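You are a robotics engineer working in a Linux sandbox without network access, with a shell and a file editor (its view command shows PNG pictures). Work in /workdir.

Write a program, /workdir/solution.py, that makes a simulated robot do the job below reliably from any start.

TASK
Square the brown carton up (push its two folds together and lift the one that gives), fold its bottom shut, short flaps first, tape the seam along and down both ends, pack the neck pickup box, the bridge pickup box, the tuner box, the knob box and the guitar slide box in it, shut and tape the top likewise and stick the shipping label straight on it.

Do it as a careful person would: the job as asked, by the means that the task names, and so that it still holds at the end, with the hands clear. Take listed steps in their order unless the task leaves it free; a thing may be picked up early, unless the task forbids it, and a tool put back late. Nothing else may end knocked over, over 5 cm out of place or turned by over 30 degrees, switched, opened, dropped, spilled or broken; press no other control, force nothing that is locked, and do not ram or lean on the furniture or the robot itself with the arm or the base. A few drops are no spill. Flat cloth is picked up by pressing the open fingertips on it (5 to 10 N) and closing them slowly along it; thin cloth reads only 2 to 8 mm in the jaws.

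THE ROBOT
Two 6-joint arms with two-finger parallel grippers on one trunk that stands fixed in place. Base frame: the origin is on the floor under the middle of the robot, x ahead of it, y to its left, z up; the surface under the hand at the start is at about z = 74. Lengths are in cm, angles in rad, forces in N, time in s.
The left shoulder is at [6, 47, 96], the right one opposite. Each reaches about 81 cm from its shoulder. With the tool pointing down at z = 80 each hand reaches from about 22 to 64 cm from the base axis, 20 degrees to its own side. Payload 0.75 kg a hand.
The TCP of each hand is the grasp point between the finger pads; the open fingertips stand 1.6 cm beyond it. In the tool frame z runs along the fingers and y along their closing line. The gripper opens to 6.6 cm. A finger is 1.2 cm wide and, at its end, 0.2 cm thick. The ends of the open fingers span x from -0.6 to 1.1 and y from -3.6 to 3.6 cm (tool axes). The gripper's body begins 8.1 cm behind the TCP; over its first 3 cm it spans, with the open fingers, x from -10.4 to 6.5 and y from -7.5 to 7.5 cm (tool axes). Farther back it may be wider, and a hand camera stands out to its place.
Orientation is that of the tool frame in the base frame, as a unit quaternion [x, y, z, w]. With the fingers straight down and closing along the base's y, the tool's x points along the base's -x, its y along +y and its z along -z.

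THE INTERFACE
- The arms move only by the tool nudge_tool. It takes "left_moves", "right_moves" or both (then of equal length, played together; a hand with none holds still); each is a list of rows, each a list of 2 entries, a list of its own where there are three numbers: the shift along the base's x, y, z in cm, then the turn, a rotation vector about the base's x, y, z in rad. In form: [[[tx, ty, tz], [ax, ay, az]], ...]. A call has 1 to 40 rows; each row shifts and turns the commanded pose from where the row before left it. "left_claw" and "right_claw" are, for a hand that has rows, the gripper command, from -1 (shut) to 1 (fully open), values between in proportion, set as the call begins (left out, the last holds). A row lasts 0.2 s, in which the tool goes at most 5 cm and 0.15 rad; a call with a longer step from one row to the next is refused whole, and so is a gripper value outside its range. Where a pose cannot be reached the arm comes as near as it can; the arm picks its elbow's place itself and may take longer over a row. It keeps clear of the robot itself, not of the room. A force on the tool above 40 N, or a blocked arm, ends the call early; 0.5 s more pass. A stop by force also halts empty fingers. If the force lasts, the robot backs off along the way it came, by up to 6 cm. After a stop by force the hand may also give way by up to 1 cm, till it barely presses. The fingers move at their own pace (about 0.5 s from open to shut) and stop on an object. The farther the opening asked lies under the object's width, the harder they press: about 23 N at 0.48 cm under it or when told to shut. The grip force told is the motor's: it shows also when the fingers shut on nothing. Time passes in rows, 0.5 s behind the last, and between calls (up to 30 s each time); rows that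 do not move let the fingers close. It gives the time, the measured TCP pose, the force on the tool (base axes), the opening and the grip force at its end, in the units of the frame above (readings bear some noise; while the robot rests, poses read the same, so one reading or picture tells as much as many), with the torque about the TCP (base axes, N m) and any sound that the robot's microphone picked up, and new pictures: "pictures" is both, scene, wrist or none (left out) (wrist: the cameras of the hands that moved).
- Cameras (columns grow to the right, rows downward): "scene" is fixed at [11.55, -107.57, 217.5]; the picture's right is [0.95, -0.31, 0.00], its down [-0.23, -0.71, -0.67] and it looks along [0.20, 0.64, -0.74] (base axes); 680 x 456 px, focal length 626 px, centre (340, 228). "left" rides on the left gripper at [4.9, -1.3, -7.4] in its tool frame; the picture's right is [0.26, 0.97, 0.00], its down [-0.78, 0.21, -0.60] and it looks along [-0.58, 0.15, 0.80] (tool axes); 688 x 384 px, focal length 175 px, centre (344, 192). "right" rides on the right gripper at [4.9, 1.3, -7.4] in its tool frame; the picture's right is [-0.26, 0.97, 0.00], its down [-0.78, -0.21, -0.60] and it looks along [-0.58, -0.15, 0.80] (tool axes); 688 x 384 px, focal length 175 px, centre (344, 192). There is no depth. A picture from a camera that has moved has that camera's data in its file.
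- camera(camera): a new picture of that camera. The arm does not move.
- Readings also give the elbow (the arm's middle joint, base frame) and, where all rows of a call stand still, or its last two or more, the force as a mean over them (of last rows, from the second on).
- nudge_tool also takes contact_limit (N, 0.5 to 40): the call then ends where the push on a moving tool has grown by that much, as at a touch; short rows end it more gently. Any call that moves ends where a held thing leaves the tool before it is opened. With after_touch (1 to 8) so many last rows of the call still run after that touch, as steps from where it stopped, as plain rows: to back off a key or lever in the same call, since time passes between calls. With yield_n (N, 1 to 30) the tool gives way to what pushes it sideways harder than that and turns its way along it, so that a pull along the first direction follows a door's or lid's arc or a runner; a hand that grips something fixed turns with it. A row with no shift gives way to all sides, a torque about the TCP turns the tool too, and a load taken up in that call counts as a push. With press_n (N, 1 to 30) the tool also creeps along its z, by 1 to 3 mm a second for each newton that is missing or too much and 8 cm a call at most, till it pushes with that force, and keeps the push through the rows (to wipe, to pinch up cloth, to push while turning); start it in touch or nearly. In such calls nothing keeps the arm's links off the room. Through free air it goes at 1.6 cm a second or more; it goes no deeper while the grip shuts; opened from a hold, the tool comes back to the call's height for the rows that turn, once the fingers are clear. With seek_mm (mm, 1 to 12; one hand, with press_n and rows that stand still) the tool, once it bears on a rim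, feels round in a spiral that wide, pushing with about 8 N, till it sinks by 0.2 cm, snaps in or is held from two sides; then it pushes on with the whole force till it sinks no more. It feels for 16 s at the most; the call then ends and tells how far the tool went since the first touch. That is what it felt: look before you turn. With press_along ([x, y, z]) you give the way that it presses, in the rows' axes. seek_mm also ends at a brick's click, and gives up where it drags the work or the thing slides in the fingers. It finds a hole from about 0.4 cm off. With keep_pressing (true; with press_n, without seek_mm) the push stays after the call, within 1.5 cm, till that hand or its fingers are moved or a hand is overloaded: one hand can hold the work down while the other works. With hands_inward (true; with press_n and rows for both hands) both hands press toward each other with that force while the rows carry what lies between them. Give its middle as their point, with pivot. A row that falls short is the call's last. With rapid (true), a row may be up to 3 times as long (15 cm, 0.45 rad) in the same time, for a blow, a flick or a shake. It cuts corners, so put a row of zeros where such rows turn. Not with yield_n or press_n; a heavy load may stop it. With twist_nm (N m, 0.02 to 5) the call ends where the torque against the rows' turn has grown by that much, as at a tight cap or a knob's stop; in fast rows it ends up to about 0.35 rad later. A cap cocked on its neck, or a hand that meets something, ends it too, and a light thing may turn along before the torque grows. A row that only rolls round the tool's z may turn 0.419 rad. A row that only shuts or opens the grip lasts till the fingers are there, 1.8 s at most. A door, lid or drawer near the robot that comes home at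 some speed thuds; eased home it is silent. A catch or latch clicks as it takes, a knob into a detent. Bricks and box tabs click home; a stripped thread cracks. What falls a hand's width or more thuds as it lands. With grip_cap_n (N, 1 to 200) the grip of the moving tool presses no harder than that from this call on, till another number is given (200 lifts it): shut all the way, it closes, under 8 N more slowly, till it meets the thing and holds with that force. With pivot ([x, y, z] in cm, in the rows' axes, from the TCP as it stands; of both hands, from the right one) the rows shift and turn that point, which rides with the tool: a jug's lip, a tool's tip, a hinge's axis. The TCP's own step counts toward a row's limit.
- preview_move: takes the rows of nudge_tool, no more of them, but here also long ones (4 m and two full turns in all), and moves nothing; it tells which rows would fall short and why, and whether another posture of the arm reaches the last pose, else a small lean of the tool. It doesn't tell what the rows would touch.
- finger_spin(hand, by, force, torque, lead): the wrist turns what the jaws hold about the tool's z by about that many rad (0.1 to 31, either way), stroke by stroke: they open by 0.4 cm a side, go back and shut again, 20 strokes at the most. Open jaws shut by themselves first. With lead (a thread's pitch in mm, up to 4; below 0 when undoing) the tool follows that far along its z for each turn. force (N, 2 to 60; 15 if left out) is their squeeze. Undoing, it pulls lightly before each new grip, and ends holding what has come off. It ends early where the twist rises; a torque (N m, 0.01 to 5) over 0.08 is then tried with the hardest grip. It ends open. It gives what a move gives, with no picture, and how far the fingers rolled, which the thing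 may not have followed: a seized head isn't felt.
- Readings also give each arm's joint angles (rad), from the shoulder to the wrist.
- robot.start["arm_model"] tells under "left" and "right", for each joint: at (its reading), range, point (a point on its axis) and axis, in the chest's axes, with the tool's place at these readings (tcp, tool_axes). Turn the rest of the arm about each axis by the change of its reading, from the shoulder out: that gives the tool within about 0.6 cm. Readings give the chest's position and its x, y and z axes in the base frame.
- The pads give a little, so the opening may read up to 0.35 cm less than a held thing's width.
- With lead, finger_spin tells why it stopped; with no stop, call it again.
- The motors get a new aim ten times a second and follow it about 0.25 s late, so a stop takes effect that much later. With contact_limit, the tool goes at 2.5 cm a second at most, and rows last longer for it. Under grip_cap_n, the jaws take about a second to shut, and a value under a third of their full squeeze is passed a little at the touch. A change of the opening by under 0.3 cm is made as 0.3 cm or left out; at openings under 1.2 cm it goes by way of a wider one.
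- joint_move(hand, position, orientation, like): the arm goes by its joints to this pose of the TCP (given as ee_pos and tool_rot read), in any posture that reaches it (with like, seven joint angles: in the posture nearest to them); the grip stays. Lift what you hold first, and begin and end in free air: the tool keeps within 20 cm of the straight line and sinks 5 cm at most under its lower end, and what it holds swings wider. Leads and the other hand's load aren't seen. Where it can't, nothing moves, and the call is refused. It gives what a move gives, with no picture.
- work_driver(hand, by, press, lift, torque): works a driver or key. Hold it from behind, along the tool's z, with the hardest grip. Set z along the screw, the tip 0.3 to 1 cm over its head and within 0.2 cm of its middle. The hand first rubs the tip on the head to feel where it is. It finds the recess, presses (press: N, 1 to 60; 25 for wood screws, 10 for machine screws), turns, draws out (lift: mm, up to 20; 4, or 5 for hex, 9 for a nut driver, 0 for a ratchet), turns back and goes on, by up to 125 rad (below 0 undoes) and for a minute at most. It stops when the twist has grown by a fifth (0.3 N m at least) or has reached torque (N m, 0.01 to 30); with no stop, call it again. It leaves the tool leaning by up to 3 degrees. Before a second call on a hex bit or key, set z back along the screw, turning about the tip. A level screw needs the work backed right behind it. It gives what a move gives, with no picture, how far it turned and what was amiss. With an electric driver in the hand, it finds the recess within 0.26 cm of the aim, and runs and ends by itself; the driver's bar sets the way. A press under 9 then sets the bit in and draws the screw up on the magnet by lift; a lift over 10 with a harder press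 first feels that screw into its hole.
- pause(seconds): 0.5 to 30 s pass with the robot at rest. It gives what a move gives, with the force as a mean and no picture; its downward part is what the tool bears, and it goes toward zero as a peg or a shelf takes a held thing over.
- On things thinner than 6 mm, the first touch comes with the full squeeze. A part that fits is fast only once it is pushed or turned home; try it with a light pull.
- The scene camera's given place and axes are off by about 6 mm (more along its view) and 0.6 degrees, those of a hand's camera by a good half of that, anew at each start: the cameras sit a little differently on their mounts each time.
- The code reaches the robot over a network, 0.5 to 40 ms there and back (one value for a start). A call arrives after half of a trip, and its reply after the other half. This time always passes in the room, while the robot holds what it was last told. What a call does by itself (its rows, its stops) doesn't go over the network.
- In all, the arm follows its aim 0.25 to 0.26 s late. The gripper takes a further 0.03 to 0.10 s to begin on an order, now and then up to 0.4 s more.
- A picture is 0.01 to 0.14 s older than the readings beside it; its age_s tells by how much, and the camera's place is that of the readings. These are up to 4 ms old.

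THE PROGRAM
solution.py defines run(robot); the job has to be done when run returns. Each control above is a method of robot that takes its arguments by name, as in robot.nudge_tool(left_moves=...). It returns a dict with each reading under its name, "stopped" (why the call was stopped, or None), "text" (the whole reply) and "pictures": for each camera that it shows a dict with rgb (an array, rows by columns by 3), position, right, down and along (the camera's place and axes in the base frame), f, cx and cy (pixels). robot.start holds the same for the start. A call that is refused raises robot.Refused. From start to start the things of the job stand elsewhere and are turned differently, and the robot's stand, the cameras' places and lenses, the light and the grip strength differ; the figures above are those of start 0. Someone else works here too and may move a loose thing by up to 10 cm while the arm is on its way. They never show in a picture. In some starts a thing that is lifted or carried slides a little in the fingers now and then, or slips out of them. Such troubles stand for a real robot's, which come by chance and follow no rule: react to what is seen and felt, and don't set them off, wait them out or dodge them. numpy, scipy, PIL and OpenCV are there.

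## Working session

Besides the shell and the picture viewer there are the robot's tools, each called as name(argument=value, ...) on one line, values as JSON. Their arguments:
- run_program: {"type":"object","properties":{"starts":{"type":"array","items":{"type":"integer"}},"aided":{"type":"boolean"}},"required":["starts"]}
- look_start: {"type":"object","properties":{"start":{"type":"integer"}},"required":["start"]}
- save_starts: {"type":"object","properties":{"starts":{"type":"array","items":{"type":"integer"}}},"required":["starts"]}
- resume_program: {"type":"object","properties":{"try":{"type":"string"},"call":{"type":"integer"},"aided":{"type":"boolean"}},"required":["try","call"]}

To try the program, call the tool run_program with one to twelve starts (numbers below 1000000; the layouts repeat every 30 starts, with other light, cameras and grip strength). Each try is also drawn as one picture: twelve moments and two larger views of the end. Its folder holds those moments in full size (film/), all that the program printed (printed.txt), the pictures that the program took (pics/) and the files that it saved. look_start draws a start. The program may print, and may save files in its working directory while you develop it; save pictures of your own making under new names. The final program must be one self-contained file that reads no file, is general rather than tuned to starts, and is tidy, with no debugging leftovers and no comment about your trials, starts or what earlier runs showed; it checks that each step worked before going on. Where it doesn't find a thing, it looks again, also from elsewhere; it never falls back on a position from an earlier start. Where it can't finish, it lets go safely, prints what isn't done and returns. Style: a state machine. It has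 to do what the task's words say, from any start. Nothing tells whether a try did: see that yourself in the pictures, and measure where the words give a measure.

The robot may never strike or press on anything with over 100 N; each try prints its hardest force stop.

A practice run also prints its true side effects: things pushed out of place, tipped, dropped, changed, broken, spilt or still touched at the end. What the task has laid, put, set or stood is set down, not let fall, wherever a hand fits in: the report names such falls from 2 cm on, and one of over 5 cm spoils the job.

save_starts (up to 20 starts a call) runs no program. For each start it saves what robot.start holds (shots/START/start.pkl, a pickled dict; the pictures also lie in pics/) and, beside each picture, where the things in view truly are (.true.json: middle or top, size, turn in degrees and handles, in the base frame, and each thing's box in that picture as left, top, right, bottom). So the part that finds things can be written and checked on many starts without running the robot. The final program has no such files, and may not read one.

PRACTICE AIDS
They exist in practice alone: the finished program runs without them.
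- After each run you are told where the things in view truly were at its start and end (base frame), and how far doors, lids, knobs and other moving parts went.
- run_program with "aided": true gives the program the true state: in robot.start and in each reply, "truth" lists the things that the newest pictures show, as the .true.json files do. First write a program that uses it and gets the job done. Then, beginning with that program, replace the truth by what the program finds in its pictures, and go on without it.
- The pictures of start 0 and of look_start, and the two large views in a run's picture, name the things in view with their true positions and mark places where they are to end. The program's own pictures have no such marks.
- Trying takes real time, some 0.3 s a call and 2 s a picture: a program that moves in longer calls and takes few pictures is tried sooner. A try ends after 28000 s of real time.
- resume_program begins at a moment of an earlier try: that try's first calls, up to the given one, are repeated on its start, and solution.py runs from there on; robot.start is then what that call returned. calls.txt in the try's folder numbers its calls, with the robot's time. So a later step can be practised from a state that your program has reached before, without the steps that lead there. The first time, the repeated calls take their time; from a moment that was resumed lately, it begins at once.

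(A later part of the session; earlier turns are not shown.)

```bash
cd /workdir; ls; wc -l new/*.py; cat new/shut.py
```

```text
__pycache__
b.sh
c.py
cat2.py
e114.py
ed.py
f.sh
fin.py
flipq.py
geo.py
hook_grasp.py
idx.py
kin.py
l.sh
last.sh
lay.pkl
lean.py
lean2.py
lean3.py
lean4.py
log.txt
mk.sh
mock.py
mont.py
moved.py
new
new_111
new_112
new_113
old
pics
pk.py
pv.py
q.py
rl.py
runs
shots
show.py
solution.py
src
st1.py
start0
t.sh
t_a.py
t_b.py
t_c.py
t_cov.py
t_d.py
t_e.py
t_f.py
t_fold.py
t_fold2.py
t_g.py
t_h.py
t_reach.py
t_wall.py
tab.py
top.py
util.py
v.sh
vt.py
   444 new/core.py
   125 new/dev.py
   148 new/eyes.py
   134 new/handle.py
   192 new/job.py
   108 new/pack.py
   373 new/see.py
   217 new/shut.py
   137 new/square.py
   126 new/tape.py
   142 new/things.py
  2146 total


# ---------------------------------------------------------------- folding the flaps

def on_short(hand, angle, r=6., off=.5):
    """A point just outside the short flap on a hand's side when it is folded by `angle`."""
    s = SIDE[hand]
    return vec(0, s * 11.15, 4.7) + Rx(s * angle) @ vec(0, s * off, r)


def on_long(side, angle, y, r=6., off=.5):
    """A point just outside the near (-1) or far (1) long flap when it is folded by `angle`."""
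    return vec(side * 8.15, y, 5.05) + Ry(-side * angle) @ vec(side * off, 0, r)


def from_end(hand, y, z, tilt=42):
    """A hand that points in from its end of the carton, with its fingertips over the seam."""
    return place((0, SIDE[hand] * y, z), tool(-90 * SIDE[hand], tilt))


def prod(hand, angle):
    """A hand on its short flap, which it follows without sliding."""
    point = on_short(hand, angle, np.interp(angle, (60, 110), (5.6, 4.7)), .2)
    return place(point, tool(-90 * SIDE[hand], np.interp(angle, (0, 70), (60, 42))))


def fork(y, z, lean=0., gap=4., x=-6.1):
    """The left hand astride the near long flap, its inner fingertip at (x, y, z) over the short flap."""
    return place((x, y, z), Ry(lean) @ tool(-90, 42), (.25, gap / 2, 1.6))


class Folding(Squaring):
    def to_ends(self):
        self.rest(at={h: self.carton.frame @ from_end(h, 19, 16) for h in HANDS})

    def find_carton(self, **how):
        """Looks for the upright carton from where the free hands are; failing that from other places, and then from its ends."""
        for vantage in [None] + VANTAGES:
            if vantage:
                self.rest(at=vantage)
            with suppress(Failed):
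                box = self.see_carton(**how)
                if not vantage:
                    return box
                break
        self.to_ends()
        return self.see_carton(**how)

    def fold_shorts(self, deepest):
        """Folds both short flaps in, and leaves the right hand holding its flap down."""
        box = self.find_carton()
        first = min(self.carton.upper[:2]) - 22
        self.travel(92, **{h: box @ (prod(h, first) + (0, SIDE[h] * 2.5, 4)) for h in HANDS}, left_claw=claw(4), right_claw=claw(4))
        self.move(**{h: box @ prod(h, first) for h in HANDS})
        box = self.see_carton()
        self.move(**{h: [box @ prod(h, a) for a in np.linspace(first, deepest, 10)] for h in HANDS}, step=.8, free=False)
        self.move(left=[box @ from_end('left', 7.5, 9), box @ from_end('left', 14, 9.5)], step=1.5)
        self.move(left=box @ fork(14, 9, 0, 6.6), right=box @ from_end('right', 7.4, 4.1, 46), left_claw=1, right_claw=-1, free=False)

    def pinch_near(self, low):
        """Folds the left short flap down again and draws the near long flap in, so that it keeps both short ones down."""
        longs = self.carton.upper[2:]
        box = self.see_carton(flaps=(56, 95, *longs), loaded=['right'])
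        forks = lambda *steps: [box @ fork(*step) for step in steps]
        self.reach(left=forks((14, 9, 0, 6.6)))
        self.move(left=forks((7.3, 8.5, 0, 6.6), (7.3, low, 0, 6.6)), step=.9, free=False)
        self.move(left=forks((7.3, low)), step=.7, free=False, left_claw=claw(4))
        self.move(left=forks((7.3, low, 15, 3), (7.3, low, 28, 3)), turn=.06, free=False, left_claw=claw(3))
        self.move(left=forks((7.6, 4.2, 38, 1.4, -6.3), (8.2, 4.9, 50, 1.4, -6.3)), turn=.05, step=.6, free=False, left_claw=claw(1.4))
        self.grip(left=0)
        self.press('left', 12, keep=True, rows=5)
        self.move(right=[box @ from_end('right', 7, 8), box @ from_end('right', 12, 16)], step=1.5)
        self.see_carton('scene', 'right', flaps=(90, 86, 50, longs[1]))

    def on_far(self, angle, off=.5, r=7., out=0):
        """The right hand on the far long flap: at its middle, or with `out` at its end."""
        return self.carton.frame @ place(on_long(1, angle, -min(1.5, angle / 20) - 5.8 * out, r, off), tool(75 + 15 * out, 46 + 3 * out))

    def fold_far(self, pinching):
        """Folds the far long flap and holds it down; the left hand makes room and leaves, if it is `pinching` the near one."""
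        self.move(right=[self.on_far(0, 4.5) + shift for shift in ((-3, -9, 5), (0, -5, 3), (0, -2, -1))], right_claw=-1)
        self.move(right=[self.on_far(a) for a in (0, 15, 30, 45, 57)], step=.6, free=False)
        if pinching:
            leaning = self.left.pose
            self.move(left=place(leaning(TIP) + UP * .5, rot(self.carton.frame.R[:, 1] * np.radians(-30)) @ leaning.R), turn=.06, free=False)
            self.see_carton(flaps=(88, 87, 20, 52), loaded=HANDS)
        self.move(right=[self.on_far(a, r=5.5, out=1) for a in (58, 76, 92)], step=.7, free=False)
        self.press('right', 11, keep=True, rows=6)
        box = self.carton.frame
        if pinching:
            self.grip(left=1.4, wait=5)
            out = self.left.goal + box.R @ vec(.8, 0, 2.2)
            self.move(left=out, step=.8)
            self.move(left=[back_off(out, 2), back_off(out, 2) + box.R[:, 1] * 6], step=.8, left_claw=claw(4))
        if self.see_carton(flaps=(90, 90, self.carton.upper[2], 90), loaded=['right']).gap(box)[0] > 3:
            raise Failed('the carton has slid under the hands')

    def fold_near(self):
        """Folds the near long flap too, and lets both go."""
        near = lambda angle, off=.5, r=6.8: self.carton.frame @ place(on_long(-1, angle, 3, r, off), tool(-90, 44))
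        self.move(left=[near(0, 2.5) + self.carton.frame.R[:, 1] * 12, near(0, 2.5)], left_claw=-1)
        self.move(left=[near(a) for a in (10, 25, 45)] + [near(a, r=6.5) for a in (60, 78, 96)], step=.6, free=False)
        self.press('left', 6, rows=5)
        self.move(left=[near(70), near(40), near(40) + vec(0, 12, 3)],
                  right=[self.on_far(70, out=1), self.on_far(40, out=1), self.on_far(40, out=1) + vec(0, -7, 3)])
        self.see_carton(flaps=(88, 88, 49, 49), survey=True)

    def see_flaps(self):
        """Looks at the upper flaps from both ends."""
        self.find_carton(survey=True)
        self.to_ends()
        self.see_carton(survey=True)

    def splay_shorts(self):
        """Bends the upper short flaps outward, so that they stay out of the way."""
        short = lambda h, a, up=0: self.carton.frame @ place(on_short(h, a, 6, -.6) + (-1.5, 0, up), tool(0, 5))
        for h in HANDS:
            self.swing(h, short(h, 0, 6) + self.carton.frame.R[:, 1] * SIDE[h] * 3, 1, **{h + '_claw': -1})
        self.see_carton()
        self.reach(**{h: [short(h, 14, 5), short(h, 14)] for h in HANDS})
        self.move(**{h: [short(h, a) for a in (0, -20, -40, -60, -85)] for h in HANDS}, step=.8, free=False)
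        self.move(**{h: [short(h, -50, 1), short(h, -20, 5)] for h in HANDS}, step=1.5)
        self.see_carton(flaps=(-35, -35, *self.carton.upper[2:]))

    def splay_longs(self, by):
        """Bends the upper long flaps outward by so many degrees; they spring about half way back."""
        box, first = self.carton.frame, max(0, *self.carton.upper[2:]) + 12
        ways = {'left': (-1, tool(-90, 42)), 'right': (1, tool(75, 46))}
        long = lambda h, a, up=0: box @ place(on_long(ways[h][0], a, -.8 * (h == 'right') * (a < -10), 6.3, -.6) + UP * up, ways[h][1])
        self.reach(**{h: [long(h, first, 6), long(h, first)] for h in HANDS}, left_claw=-1, right_claw=-1)
        self.move(**{h: [long(h, a) for a in np.linspace(first, -by * (1.04 - .04 * SIDE[h]), 7)] for h in HANDS}, step=.8, free=False)
        self.move(**{h: [long(h, -.6 * by, 1), long(h, -.4 * by, 7)] for h in HANDS}, step=1.5)
        self.see_carton(flaps=(*self.carton.upper[:2], -.45 * by, -.45 * by), survey=True)

    def gather(self):
        """Brings the splayed long flaps back nearly upright."""
        box = self.find_carton()

        def under(x, y, z):
            far = place((x + np.interp(x, (9, 15), (.8, 0)), y, z), tool(np.interp(x, (9, 15), (78, 66)), 44))
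            return {'left': box @ place((-x, max(y, -7), z), tool(-90, 30)), 'right': box @ far}
        both = lambda *steps: {h: [under(*step)[h] for step in steps] for h in HANDS}
        self.travel(92, **under(17, -12, 12.5), left_claw=-1, right_claw=-1)
        self.move(**both((17, -12, 8.3)))
        self.move(**both((15, -8.5, 8.3), (11.5, -7, 10), (8.2, -6, 11)), step=.8, free=False)
        self.move(**both((13, -6.5, 11), (13, -6.5, 15)), step=1.5)
        self.to_ends()
        self.carton.upper[2:] = -15


# ---------------------------------------------------------------- carrying the carton

def clasp(hand, out, z, lean=16):
    """A hand whose pads' ends bear on an end wall, in the carton's frame."""
    return place((0, SIDE[hand] * (LONG / 2 + out), z), tool(-90 * SIDE[hand], 90 - lean))


class Carrying(Folding):
    def squeeze(self, hand):
        """How far a hand aims into its end wall: less where the carton is stiff, and least for the stretched left arm."""
        return 1.8 if self.carton.on_skirt else 1.05 - .45 * SIDE[hand]

    def close_in(self, hold, left_width):
        """Clasps the carton; `hold(hand, out)` is the pose of a hand that far off its end wall, in the carton's frame."""
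        for h in HANDS:
            self.swing(h, self.carton.frame @ hold(h, 2.5) + UP * 7, -SIDE[h], **{h + '_claw': claw(left_width if h == 'left' else 6.6)})
        self.move(**{h: self.carton.frame @ hold(h, 2.5) for h in HANDS})
        box = self.see_carton()
        self.reach(**{h: box @ hold(h, 1.5) for h in HANDS})
        self.move(**{h: box @ hold(h, -self.squeeze(h)) for h in HANDS}, step=.5, free=False)
        return box

    def open_out(self):
        box = self.carton.frame
        self.move(**{h: self.arm[h].goal + box.R[:, 1] * SIDE[h] * 3.8 + UP * .5 for h in HANDS}, step=.6)
        box = self.see_carton()
        self.move(**{h: box @ clasp(h, 4, 15) for h in HANDS})

    def shift(self, to):
        """Carries the carton to another place."""
        lift, rest, z = (2.5, 0, 2) if self.carton.on_skirt else (1.2, .8, 3.3)
        both = lambda *frames: {h: [f @ clasp(h, -self.squeeze(h), z) for f in frames] for h in HANDS}
        start = self.close_in(lambda hand, out: clasp(hand, out, z), 6.6)
        end = to + UP * (start.p[2] - TABLE)
        self.move(**both(start + UP * lift), step=.6, free=False)
        self.move(**both(*[start.toward(end, t) + UP * lift for t in np.linspace(0, 1, 6)]), step=1, turn=.06, free=False)
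        self.move(**both(end + UP * rest), step=.5, free=False)
        self.carton.frame = end
        self.open_out()

    def see_lag(self, frame):
        """By how many degrees the carton lags behind the hands, which would have it stand on its bottom in this frame."""
        faces = carton_faces(90, (0, 0, 0, 0), (90, 90, 90, 90))
        shape = lambda f: posed(faces, Pose(f[:3], Rz(f[3]) @ Ry(f[4])))
        fit = self.best_fit(shape, [np.r_[frame.p, frame.yaw, lag] for lag in (5, 25, 45)], (1.5, 1, 1, 3, 9), self.look(loaded=HANDS))
        return fit.figures[4] if fit else 20

    def flip(self, to):
        """Turns the carton over about its length and sets it down on its taped bottom."""
        def hold(hand, out, angle=0):
            turn = Ry(180 - angle)
            if hand == 'left':
                return clasp(hand, out, 0, np.interp(angle, (0, 180), (9, 14))) + turn @ vec(0, 0, 3)
            return Pose(R=turn) @ clasp(hand, out, 1.3, np.interp(angle, (0, 90, 180), (-16, -6, 16)))
        both = lambda *steps: {h: [frame @ hold(h, -self.squeeze(h), angle) for frame, angle in steps] for h in HANDS}
        start, end = self.close_in(lambda hand, out: hold(hand, out) + UP * .4, 0), to + UP * (ON_BOTTOM - .6)
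        a, b = (frame + UP * (TABLE + 18 - frame.p[2]) for frame in (start, end))
        self.move(**both((a, 0)), step=.8, free=False)
        self.move(**both(*[(a.toward(b, t), 0) for t in np.linspace(0, 1, 6)]), step=1.2, turn=.06, free=False)
        self.move(**both(*[(b, angle) for angle in np.linspace(0, 180, 13)]), turn=.07, free=False)
        turned = 180 + np.clip(self.see_lag(b), 0, 30)
        self.move(**both((b, turned)), turn=.07, free=False)
        down = both((end, turned))
        self.move(**both((end + UP * 2.5, turned)), step=1, free=False)
        self.carton = Carton(to + UP * ON_BOTTOM, (0, 0, 0, 0), (90, 90, 90, 90))
        self.move(**down, step=.4, free=False)
        self.open_out()
```

```bash
cd /workdir; cat new/core.py
```

```text
import re
from collections import Counter
from contextlib import suppress
from itertools import product

import numpy as np
import cv2
from scipy.linalg import block_diag
from scipy.ndimage import gaussian_filter1d, maximum_filter1d, minimum_filter1d, uniform_filter1d
from scipy.spatial.transform import Rotation

HANDS = ('left', 'right')
SIDE = {'left': 1, 'right': -1}
UP = np.array([0., 0., 1.])
TABLE = 74.0


# ---------------------------------------------------------------- geometry

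def rot(v):
    return cv2.Rodrigues(np.array(v, float))[0]


def rotvec(R):
    return Rotation.from_matrix(R).as_rotvec()


def Rx(deg):
    return rot([np.radians(deg), 0, 0])


def Ry(deg):
    return rot([0, np.radians(deg), 0])


def Rz(deg):
    return rot([0, 0, np.radians(deg)])


def vec(*a):
    return np.array(a, float)


def unit(v):
    return np.asarray(v, float) / np.linalg.norm(v)


def heading(v):
    return np.degrees(np.arctan2(v[1], v[0]))


def wrap(deg, period=360):
    return (deg + period / 2) % period - period / 2


class Pose:
    """A rigid frame: a point p and the axes R."""

    def __init__(self, p=(0, 0, 0), R=np.eye(3)):
        self.p, self.R = np.array(p, float), np.array(R, float)

    def __matmul__(self, other):
        return Pose(self.p + self.R @ other.p, self.R @ other.R)

    def __call__(self, *x):
        return np.asarray(x[0] if len(x) == 1 else x, float) @ self.R.T + self.p

    def __add__(self, shift):
        return Pose(self.p + shift, self.R)

    def __sub__(self, shift):
        return Pose(self.p - shift, self.R)

    def inv(self):
        return Pose(-self.R.T @ self.p, self.R.T)

    def local(self, x):
        return (np.asarray(x, float) - self.p) @ self.R

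    def toward(self, other, t):
        return Pose(self.p + t * (other.p - self.p), rot(t * rotvec(other.R @ self.R.T)) @ self.R)

    def gap(self, other):
        """Distance in cm and angle in rad to another pose."""
        return np.linalg.norm(other.p - self.p), np.linalg.norm(rotvec(other.R @ self.R.T))

    @property
    def yaw(self):
        return heading(self.R[:, 0])


def tool(azimuth, tilt, roll=0):
    """Tool axes: fingers `tilt` degrees off straight down, towards `azimuth`."""
    return Rz(azimuth) @ Ry(-tilt) @ np.diag([-1., 1., -1.]) @ Rz(roll)


TIP = vec(0.25, 0, 1.6)


def place(point, R, part=TIP):
    """The tool pose that brings `part` (tool frame) to `point`."""
    return Pose(np.asarray(point, float) - R @ np.asarray(part, float), R)


def grid(lo, hi, n):
    return np.stack(np.meshgrid(*map(np.linspace, lo, hi, np.broadcast_to(n, 3))), -1).reshape(-1, 3)


def back_off(pose, by):
    return pose - pose.R[:, 2] * by


def amended(pose, error, pivot=None):
    """The pose shifted (cm) and turned (degrees) about a pivot, by default its fingertips."""
    pivot, R = pose(TIP) if pivot is None else pivot, rot(np.radians(error[3:]))
    return Pose(pivot + error[:3] + R @ (pose.p - pivot), R @ pose.R)


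def kinship(a, b):
    """How alike the errors of an arm are in two sets of postures."""
    return np.exp(-((np.atleast_2d(a)[:, None] - b) ** 2).sum(2) / (2 * 1.2 ** 2))


# ---------------------------------------------------------------- the arms

def hand_points(width):
    """Points on the outside of a hand and its wrist, in the tool frame."""
    fingers = [(.25 + x * (.6 + 2.4 * t), s * (width / 2 + .2 + 3.4 * t), 1.6 - 9.7 * t)
               for t in np.linspace(0, 1, 14) for x in (-1, 0, 1) for s in (-1, 1)]
    return np.vstack([fingers, grid((-2.5, -7.5, -11), (2.5, 7.5, -8.1), 5), grid((-10.4, -2.5, -14), (7, 2.5, -8), 5),
                      grid((-3, -3, -23), (3, 3, -15), 3)])


HAND_POINTS = hand_points(6.6)


class Failed(Exception):
    """A step did not work."""


class Slipped(Failed):
    """What the fingers were shut on has left them."""


class Arm:
    """Kinematics of one arm, with the errors of its readings and the play that friction leaves in its joints."""
    UPPER, FORE, HAND, BEND = 30.59, 30.0, 19.98, 0.1965
    LOW = vec(-3.054, -1.815, 0.035, -3.054, -1.83, -3.054)
    HIGH = vec(3.054, 1.2217, 3.106, 3.054, 2.199, 3.054)

    def __init__(self, name):
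        self.name = name
        self.shoulder = vec(6, 47 * SIDE[name], 96)
        self.signs = vec(-1, 1, 1, -1, 1, -1) if name == 'left' else np.ones(6)
        self.offsets, self.postures, self.drifts = np.zeros(6), np.zeros((0, 6)), np.zeros((0, 6))
        self.q = self.aim = self.sent = self.side = self.width = self.force = None
        self.wall = np.inf

    def read(self, reply):
        told = np.delete(reply[self.name + '_joint angles'], 2) * self.signs
        pose = Pose(reply[self.name + '_ee_pos'], Rotation.from_quat(reply[self.name + '_tool_rot']).as_matrix())
        q = self.solve(pose, told)
        self.q = told if q is None else q
        self.width = reply[self.name + '_grip_width']
        self.force = np.array(reply[self.name + '_wrist_force'])

    @property
    def pose(self):
        return self.forward(self.q)

    @property
    def goal(self):
        return self.forward(self.aim)

    def elbow(self, q):
        a = q[1] + self.BEND
        return self.shoulder + self.UPPER * vec(np.sin(a) * np.cos(q[0]), np.sin(a) * np.sin(q[0]), np.cos(a))

    def nominal(self, q):
        """The tool's pose as the robot reads it at these joint angles."""
        fore = rot([0, 0, q[0]]) @ rot([0, q[1] + q[2], 0])
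        R = fore @ rot([0, 0, q[3]]) @ rot([0, q[4], 0]) @ rot([0, 0, q[5]])
        return Pose(self.elbow(q) + self.FORE * fore[:, 2] + self.HAND * R[:, 2], R)

    def solve(self, pose, near=None):
        """Joint angles that read as a pose (the wrist posture closest to `near`), or None."""
        w = pose.p - self.HAND * pose.R[:, 2] - self.shoulder
        c = (w @ w - self.UPPER ** 2 - self.FORE ** 2) / (2 * self.UPPER * self.FORE)
        if abs(c) > 1.1:
            return None
        yaw, e = np.arctan2(w[1], w[0]), np.arccos(np.clip(c, -1, .985))
        a = np.arctan2(np.hypot(w[0], w[1]), w[2]) - np.arctan2(self.FORE * np.sin(e), self.UPPER + self.FORE * np.cos(e))
        M = (rot([0, 0, yaw]) @ rot([0, a + e, 0])).T @ pose.R
        q = vec(yaw, a - self.BEND, e + self.BEND, np.arctan2(M[1, 2], M[0, 2]),
                np.arccos(np.clip(M[2, 2], -1, 1)), np.arctan2(M[2, 1], -M[2, 0]))
        if near is None:
            return q
        return min((near + wrap(x - near, 2 * np.pi) for x in (q, self.flipped(q))), key=lambda x: np.abs(x - near).sum())

    @staticmethod
    def flipped(q):
        """The posture with the same pose and the wrist bent the other way."""
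        return wrap(q * [1, 1, 1, 1, -1, 1] + [0, 0, 0, np.pi, 0, np.pi], 2 * np.pi)

    def drift(self, q):
        return kinship(q, self.postures)[0] @ self.drifts

    def forward(self, q):
        """Where the tool truly is at these joint angles, as far as the cameras have shown."""
        return amended(self.nominal(q + self.offsets), self.drift(q))

    def joints(self, pose, near=None):
        """Joint angles that truly bring the tool to a pose, or None."""
        q = self.solve(pose, near)
        for _ in range(2):
            if q is not None:
                q = self.solve(amended(pose, -self.drift(q)), q)
        return None if q is None else q - self.offsets

    def jacobian(self, q):
        """Shift (cm) and turn (degrees) of the fingertips per degree of each joint."""
        here, there = self.nominal(q), [self.nominal(q + np.radians(.01) * e) for e in np.eye(6)]
        return 100 * np.array([np.r_[p(TIP) - here(TIP), np.degrees(rotvec(p.R @ here.R.T))] for p in there]).T

    def margin(self, pose, near=None):
        """How far the joints are from their limits (rad) and the arm from the wall (dm); negative out of reach."""
        q = self.solve(pose, near)
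        if q is None:
            return -1.
        room = self.wall - max(pose(HAND_POINTS)[:, 1].max(), self.elbow(q)[1] + 7.5)
        return min((q - self.LOW).min(), (self.HIGH - q).min(), q[2] - self.BEND - 0.25, room / 10)

    def off_wall(self, pose):
        return pose - vec(0, max(0, pose(HAND_POINTS)[:, 1].max() + .7 - self.wall), 0)

    def raised(self, pose, height):
        """The pose with its fingertips lifted to `height`, or as far as the arm reaches."""
        pose, lifts = self.off_wall(pose), np.linspace(max(0, height - pose(TIP)[2]), 0, 5)
        return next((pose + UP * z for z in lifts if self.margin(pose + UP * z) > 0), pose)

    def fingers(self):
        """The corners of either finger, in the tool frame."""
        sections = (.7, .7, .35, 1.7), (1.9, 1.4, 4, -3), (2.3, 1.6, 4.5, -6.5)
        return [[(.25 + x * half, side * (self.width / 2 + y), z) for inner, outer, thick, z in sections
                 for half, y in ((inner, -.1), (outer, thick)) for x in (-1, 1)] for side in (-1, 1)]

    def pieces(self):
        """The corners of the convex pieces that make up the arm."""
        pose, elbow, cube = self.pose, self.elbow(self.q), grid((-1, -1, -1), (1, 1, 1), 2)
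        links = [(self.shoulder, elbow, 4.5), (elbow, pose(0, 0, -self.HAND), 3), (pose(0, 0, -self.HAND), pose(0, 0, -10), 3)]
        hand = self.fingers() + [grid((-3, -7.7, -11.5), (3, 7.7, -5.5), 2), grid((-11, -3, -14), (7.5, 3, -6.5), 2)]
        return [np.vstack([a + r * cube, b + r * cube]) for a, b, r in links] + [pose(points) for points in hand]

    def play(self, q):
        """Per joint: the sag under gravity and half the width of the friction band."""
        a = np.sin(q[1] + self.BEND)
        return vec(0, 22 * a - 6, 4, 0, 2, 0) * 1e-3, vec(3, 7 + 9.5 * abs(a), 7, 3, 3, 3) * 1e-3

    def follow(self, poses):
        """The postures that take the tool through the poses."""
        postures = [self.aim]
        for pose in poses:
            q = self.joints(self.off_wall(pose), postures[-1])
            if q is None or max((self.LOW - q).max(), (q - self.HIGH).max()) > .15:
                raise Failed('the %s hand cannot reach %s' % (self.name, pose.p.round()))
            postures.append(np.clip(q, self.LOW + .04, self.HIGH - .04))
        return postures[1:]

    def rows(self, postures):
        """Rows that lead the tool through the postures, each joint led past its friction."""
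        sag, band = self.play(self.q)
        anchor = self.aim
        side = np.clip((self.sent + sag - anchor) / band, -1, 1)
        last, rows = self.nominal(self.sent), []
        for q in postures:
            moved = np.abs(q - anchor) > 0.002
            side = np.where(moved, np.sign(q - anchor), side)
            anchor = np.where(moved, q, anchor)
            sag, band = self.play(q)
            self.sent = q - sag + side * band
            aim = self.nominal(self.sent)
            aim = last.toward(aim, 1 / max(1, *np.divide(last.gap(aim), (4.9, .148))))
            rows.append([(aim.p - last.p).tolist(), rotvec(aim.R @ last.R.T).tolist()])
            last = aim
        self.aim, self.side = q, side
        return rows

    def relearn(self, before):
        """After a free move: explain the pose reached by the friction band alone."""
        sag, band = self.play(self.q)
        slid = (self.q - before) * self.side > 0.004
        inside = np.clip((self.sent + sag - self.q) / band, -0.8, 0.8)
        self.sent, self.aim = self.q - sag + band * np.where(slid, self.side, inside), self.q

    def bear(self, along, force):
        """After a press: the command lies beyond the friction band, in the pressing direction."""
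        sag, band = self.play(self.q)
        torque = unit(along) @ self.jacobian(self.q)[:3] * np.degrees(.01) * force
        self.side = np.clip(torque / 0.5, -1, 1)
        self.sent, self.aim = self.q - sag + band * self.side, self.q

    def reset(self):
        self.sent, self.aim, self.side = self.q, self.q, np.zeros(6)


class Body:
    """Both arms, moved by target poses."""
    STILL = [[0, 0, 0], [0, 0, 0]]

    def __init__(self, robot):
        self.robot = robot
        self.arm = {h: Arm(h) for h in HANDS}
        self.left, self.right = self.arm['left'], self.arm['right']
        self.take(robot.start)
        for arm in self.arm.values():
            arm.reset()

    def take(self, reply):
        self.reply = reply
        for arm in self.arm.values():
            arm.read(reply)
        return reply

    def nudge(self, **args):
        """One call of the tool; raises Failed where it was cut short."""
        self.take(self.robot.nudge_tool(**args))
        short = re.findall(r'short by ([\d.]+) cm and ([\d.]+) rad', self.reply['text'])
        why = self.reply['stopped'] or any(float(cm) > 2 or float(rad) > .1 for cm, rad in short) and 'a pose is out of reach'
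        if why:
            for h in HANDS:
                if h + '_moves' in args:
                    self.arm[h].reset()
            raise (Slipped if 'left the tool' in why else Failed)(why)

    def move(self, left=None, right=None, step=2.5, turn=0.11, free=True, wait=0, holding=False, **args):
        """Goes through a pose or a list of poses per hand.

        With `free` false the hand may bear on something, and what it falls short is kept as a push.
        """
        paths = {h: p if isinstance(p, list) else [p] for h, p in zip(HANDS, (left, right)) if p is not None}
        legs = max(map(len, paths.values()))
        paths = {h: [self.arm[h].goal] + p + p[-1:] * (legs - len(p)) for h, p in paths.items()}
        dense = {h: [] for h in paths}
        for i in range(legs):
            gaps = [p[i].gap(p[i + 1]) for p in paths.values()]
            n = int(np.ceil(max(max(d / step, a / turn, 1e-6) for d, a in gaps)))
            for h, p in paths.items():
                dense[h] += [p[i].toward(p[i + 1], (k + 1) / n) for k in range(n)]
        for h in dense:
            dense[h] = self.arm[h].follow(dense[h] + dense[h][-1:] * wait)
        done = 0
        while done < len(dense[h]):
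            before = {h: self.arm[h].q for h in dense}
            try:
                self.nudge(**{h + '_moves': self.arm[h].rows(p[done:done + 40]) for h, p in dense.items()}, **args)
                done += 40
            except Slipped as why:
                if holding:
                    raise
                done += int(re.search(r'row (\d+)', str(why)).group(1))
        if free:
            for h in dense:
                self.arm[h].relearn(before[h])

    def reach(self, left=None, right=None, tolerance=0.2, tries=3, **args):
        """A free move, corrected until the hands are within `tolerance` of their last poses, or get no nearer."""
        self.move(left, right, **args)
        ends = {h: p[-1] if isinstance(p, list) else p for h, p in zip(HANDS, (left, right)) if p is not None}
        last = dict.fromkeys(ends, np.inf)
        for _ in range(tries):
            off = {h: max(np.divide(self.arm[h].pose.gap(p), (tolerance, .025))) for h, p in ends.items()}
            ends, last = {h: p for h, p in ends.items() if 1 < off[h] < max(2, .8 * last[h])}, off
            if ends:
                self.move(**ends, holding=args.get('holding', False))

    def travel(self, height, left=None, right=None, **args):
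        """Up to `height` (of the fingertips), across by the joints, and down to the poses."""
        paths = {}
        for h, end in zip(HANDS, (left, right)):
            if end is None:
                continue
            arm = self.arm[h]
            qa, qb = arm.joints(arm.raised(arm.goal, height), arm.q), arm.joints(arm.raised(end, height))
            if qa is None or qb is None:
                raise Failed('the %s hand cannot reach %s' % (h, end.p.round()))
            across = [arm.forward(qa + (qb - qa) * t) for t in np.linspace(0, 1, 7)]
            paths[h] = [arm.raised(p, height) for p in across] + [end]
        self.move(step=4, turn=0.13, **paths, **args)

    def swing(self, hand, pose, bend, **args):
        """Goes by the joints to a pose, with the wrist bent down (1) or up (-1)."""
        arm = self.arm[hand]
        start, end = arm.aim, arm.solve(pose)
        end = end if end is None else arm.joints(pose, end if bend > 0 else arm.flipped(end))
        if end is None:
            raise Failed('the %s hand cannot reach %s' % (hand, pose.p.round()))
        if start[4] * end[4] < 0:
            before, after = (np.r_[(start + t * (end - start))[:3], 0, side * .45, end[3] + end[5]] for t, side in ((.5, -bend), (.5, bend)))
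            self.sweep(hand, start, before, **args)
            goal = arm.nominal(after)
            self.take(self.robot.joint_move(hand=hand, position=goal.p.tolist(), orientation=Rotation.from_matrix(goal.R).as_quat().tolist(),
                                            like=np.insert(after * arm.signs, 2, 0).tolist()))
            arm.reset()
            start = arm.q
        self.sweep(hand, start, end, **args)

    def sweep(self, hand, start, end, **args):
        shares = np.linspace(0, 1, 2 + int(np.abs(end - start).max() / .35))[1:]
        self.move(**{hand: [self.arm[hand].forward(start + (end - start) * t) for t in shares]}, step=4, turn=.13, **args)

    def grip(self, wait=4, **claws):
        """Sets the openings (cm; 0 shuts) of the named hands, which stay where they are."""
        args = {k: claws.pop(k) for k in list(claws) if k not in HANDS}
        for h, width in claws.items():
            args[h + '_claw'] = claw(width)
            args[h + '_moves'] = [self.STILL] * wait
        self.nudge(**args)

    def clamp(self, hand, least, most, what):
        """Shuts a hand on a thing that is between so many cm wide."""
        self.grip(**{hand: 0}, wait=6)
        if not least < self.arm[hand].width < most:
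            raise Failed('the %s hand did not get the %s' % (hand, what))

    def press(self, hand, force, along=-UP, rows=12, keep=False):
        """Creeps along a direction until the hand pushes with `force`; with `keep` it goes on pushing."""
        extra = {'keep_pressing': True} if keep else {}
        self.nudge(**{hand + '_moves': [self.STILL] * rows}, press_n=force, press_along=list(map(float, along)), **extra)
        self.arm[hand].bear(along, force)

    def rub(self, hand, poses, force, along=-UP, keep=False, **args):
        """Goes through poses while pushing with `force` along a direction."""
        extra = {'keep_pressing': True} if keep else {}
        self.move(**{hand: poses}, free=False, press_n=force, press_along=list(map(float, along)), **extra, **args)
        self.arm[hand].bear(along, force)

    def feel(self, hand, part=TIP):
        """Touches what lies under a fingertip; gives the height above the table at which it is felt."""
        self.press(hand, 5)
        return self.arm[hand].pose(part)[2] - TABLE


def claw(width):
    return float(np.clip(width / 3.3 - 1, -1, 1))
```

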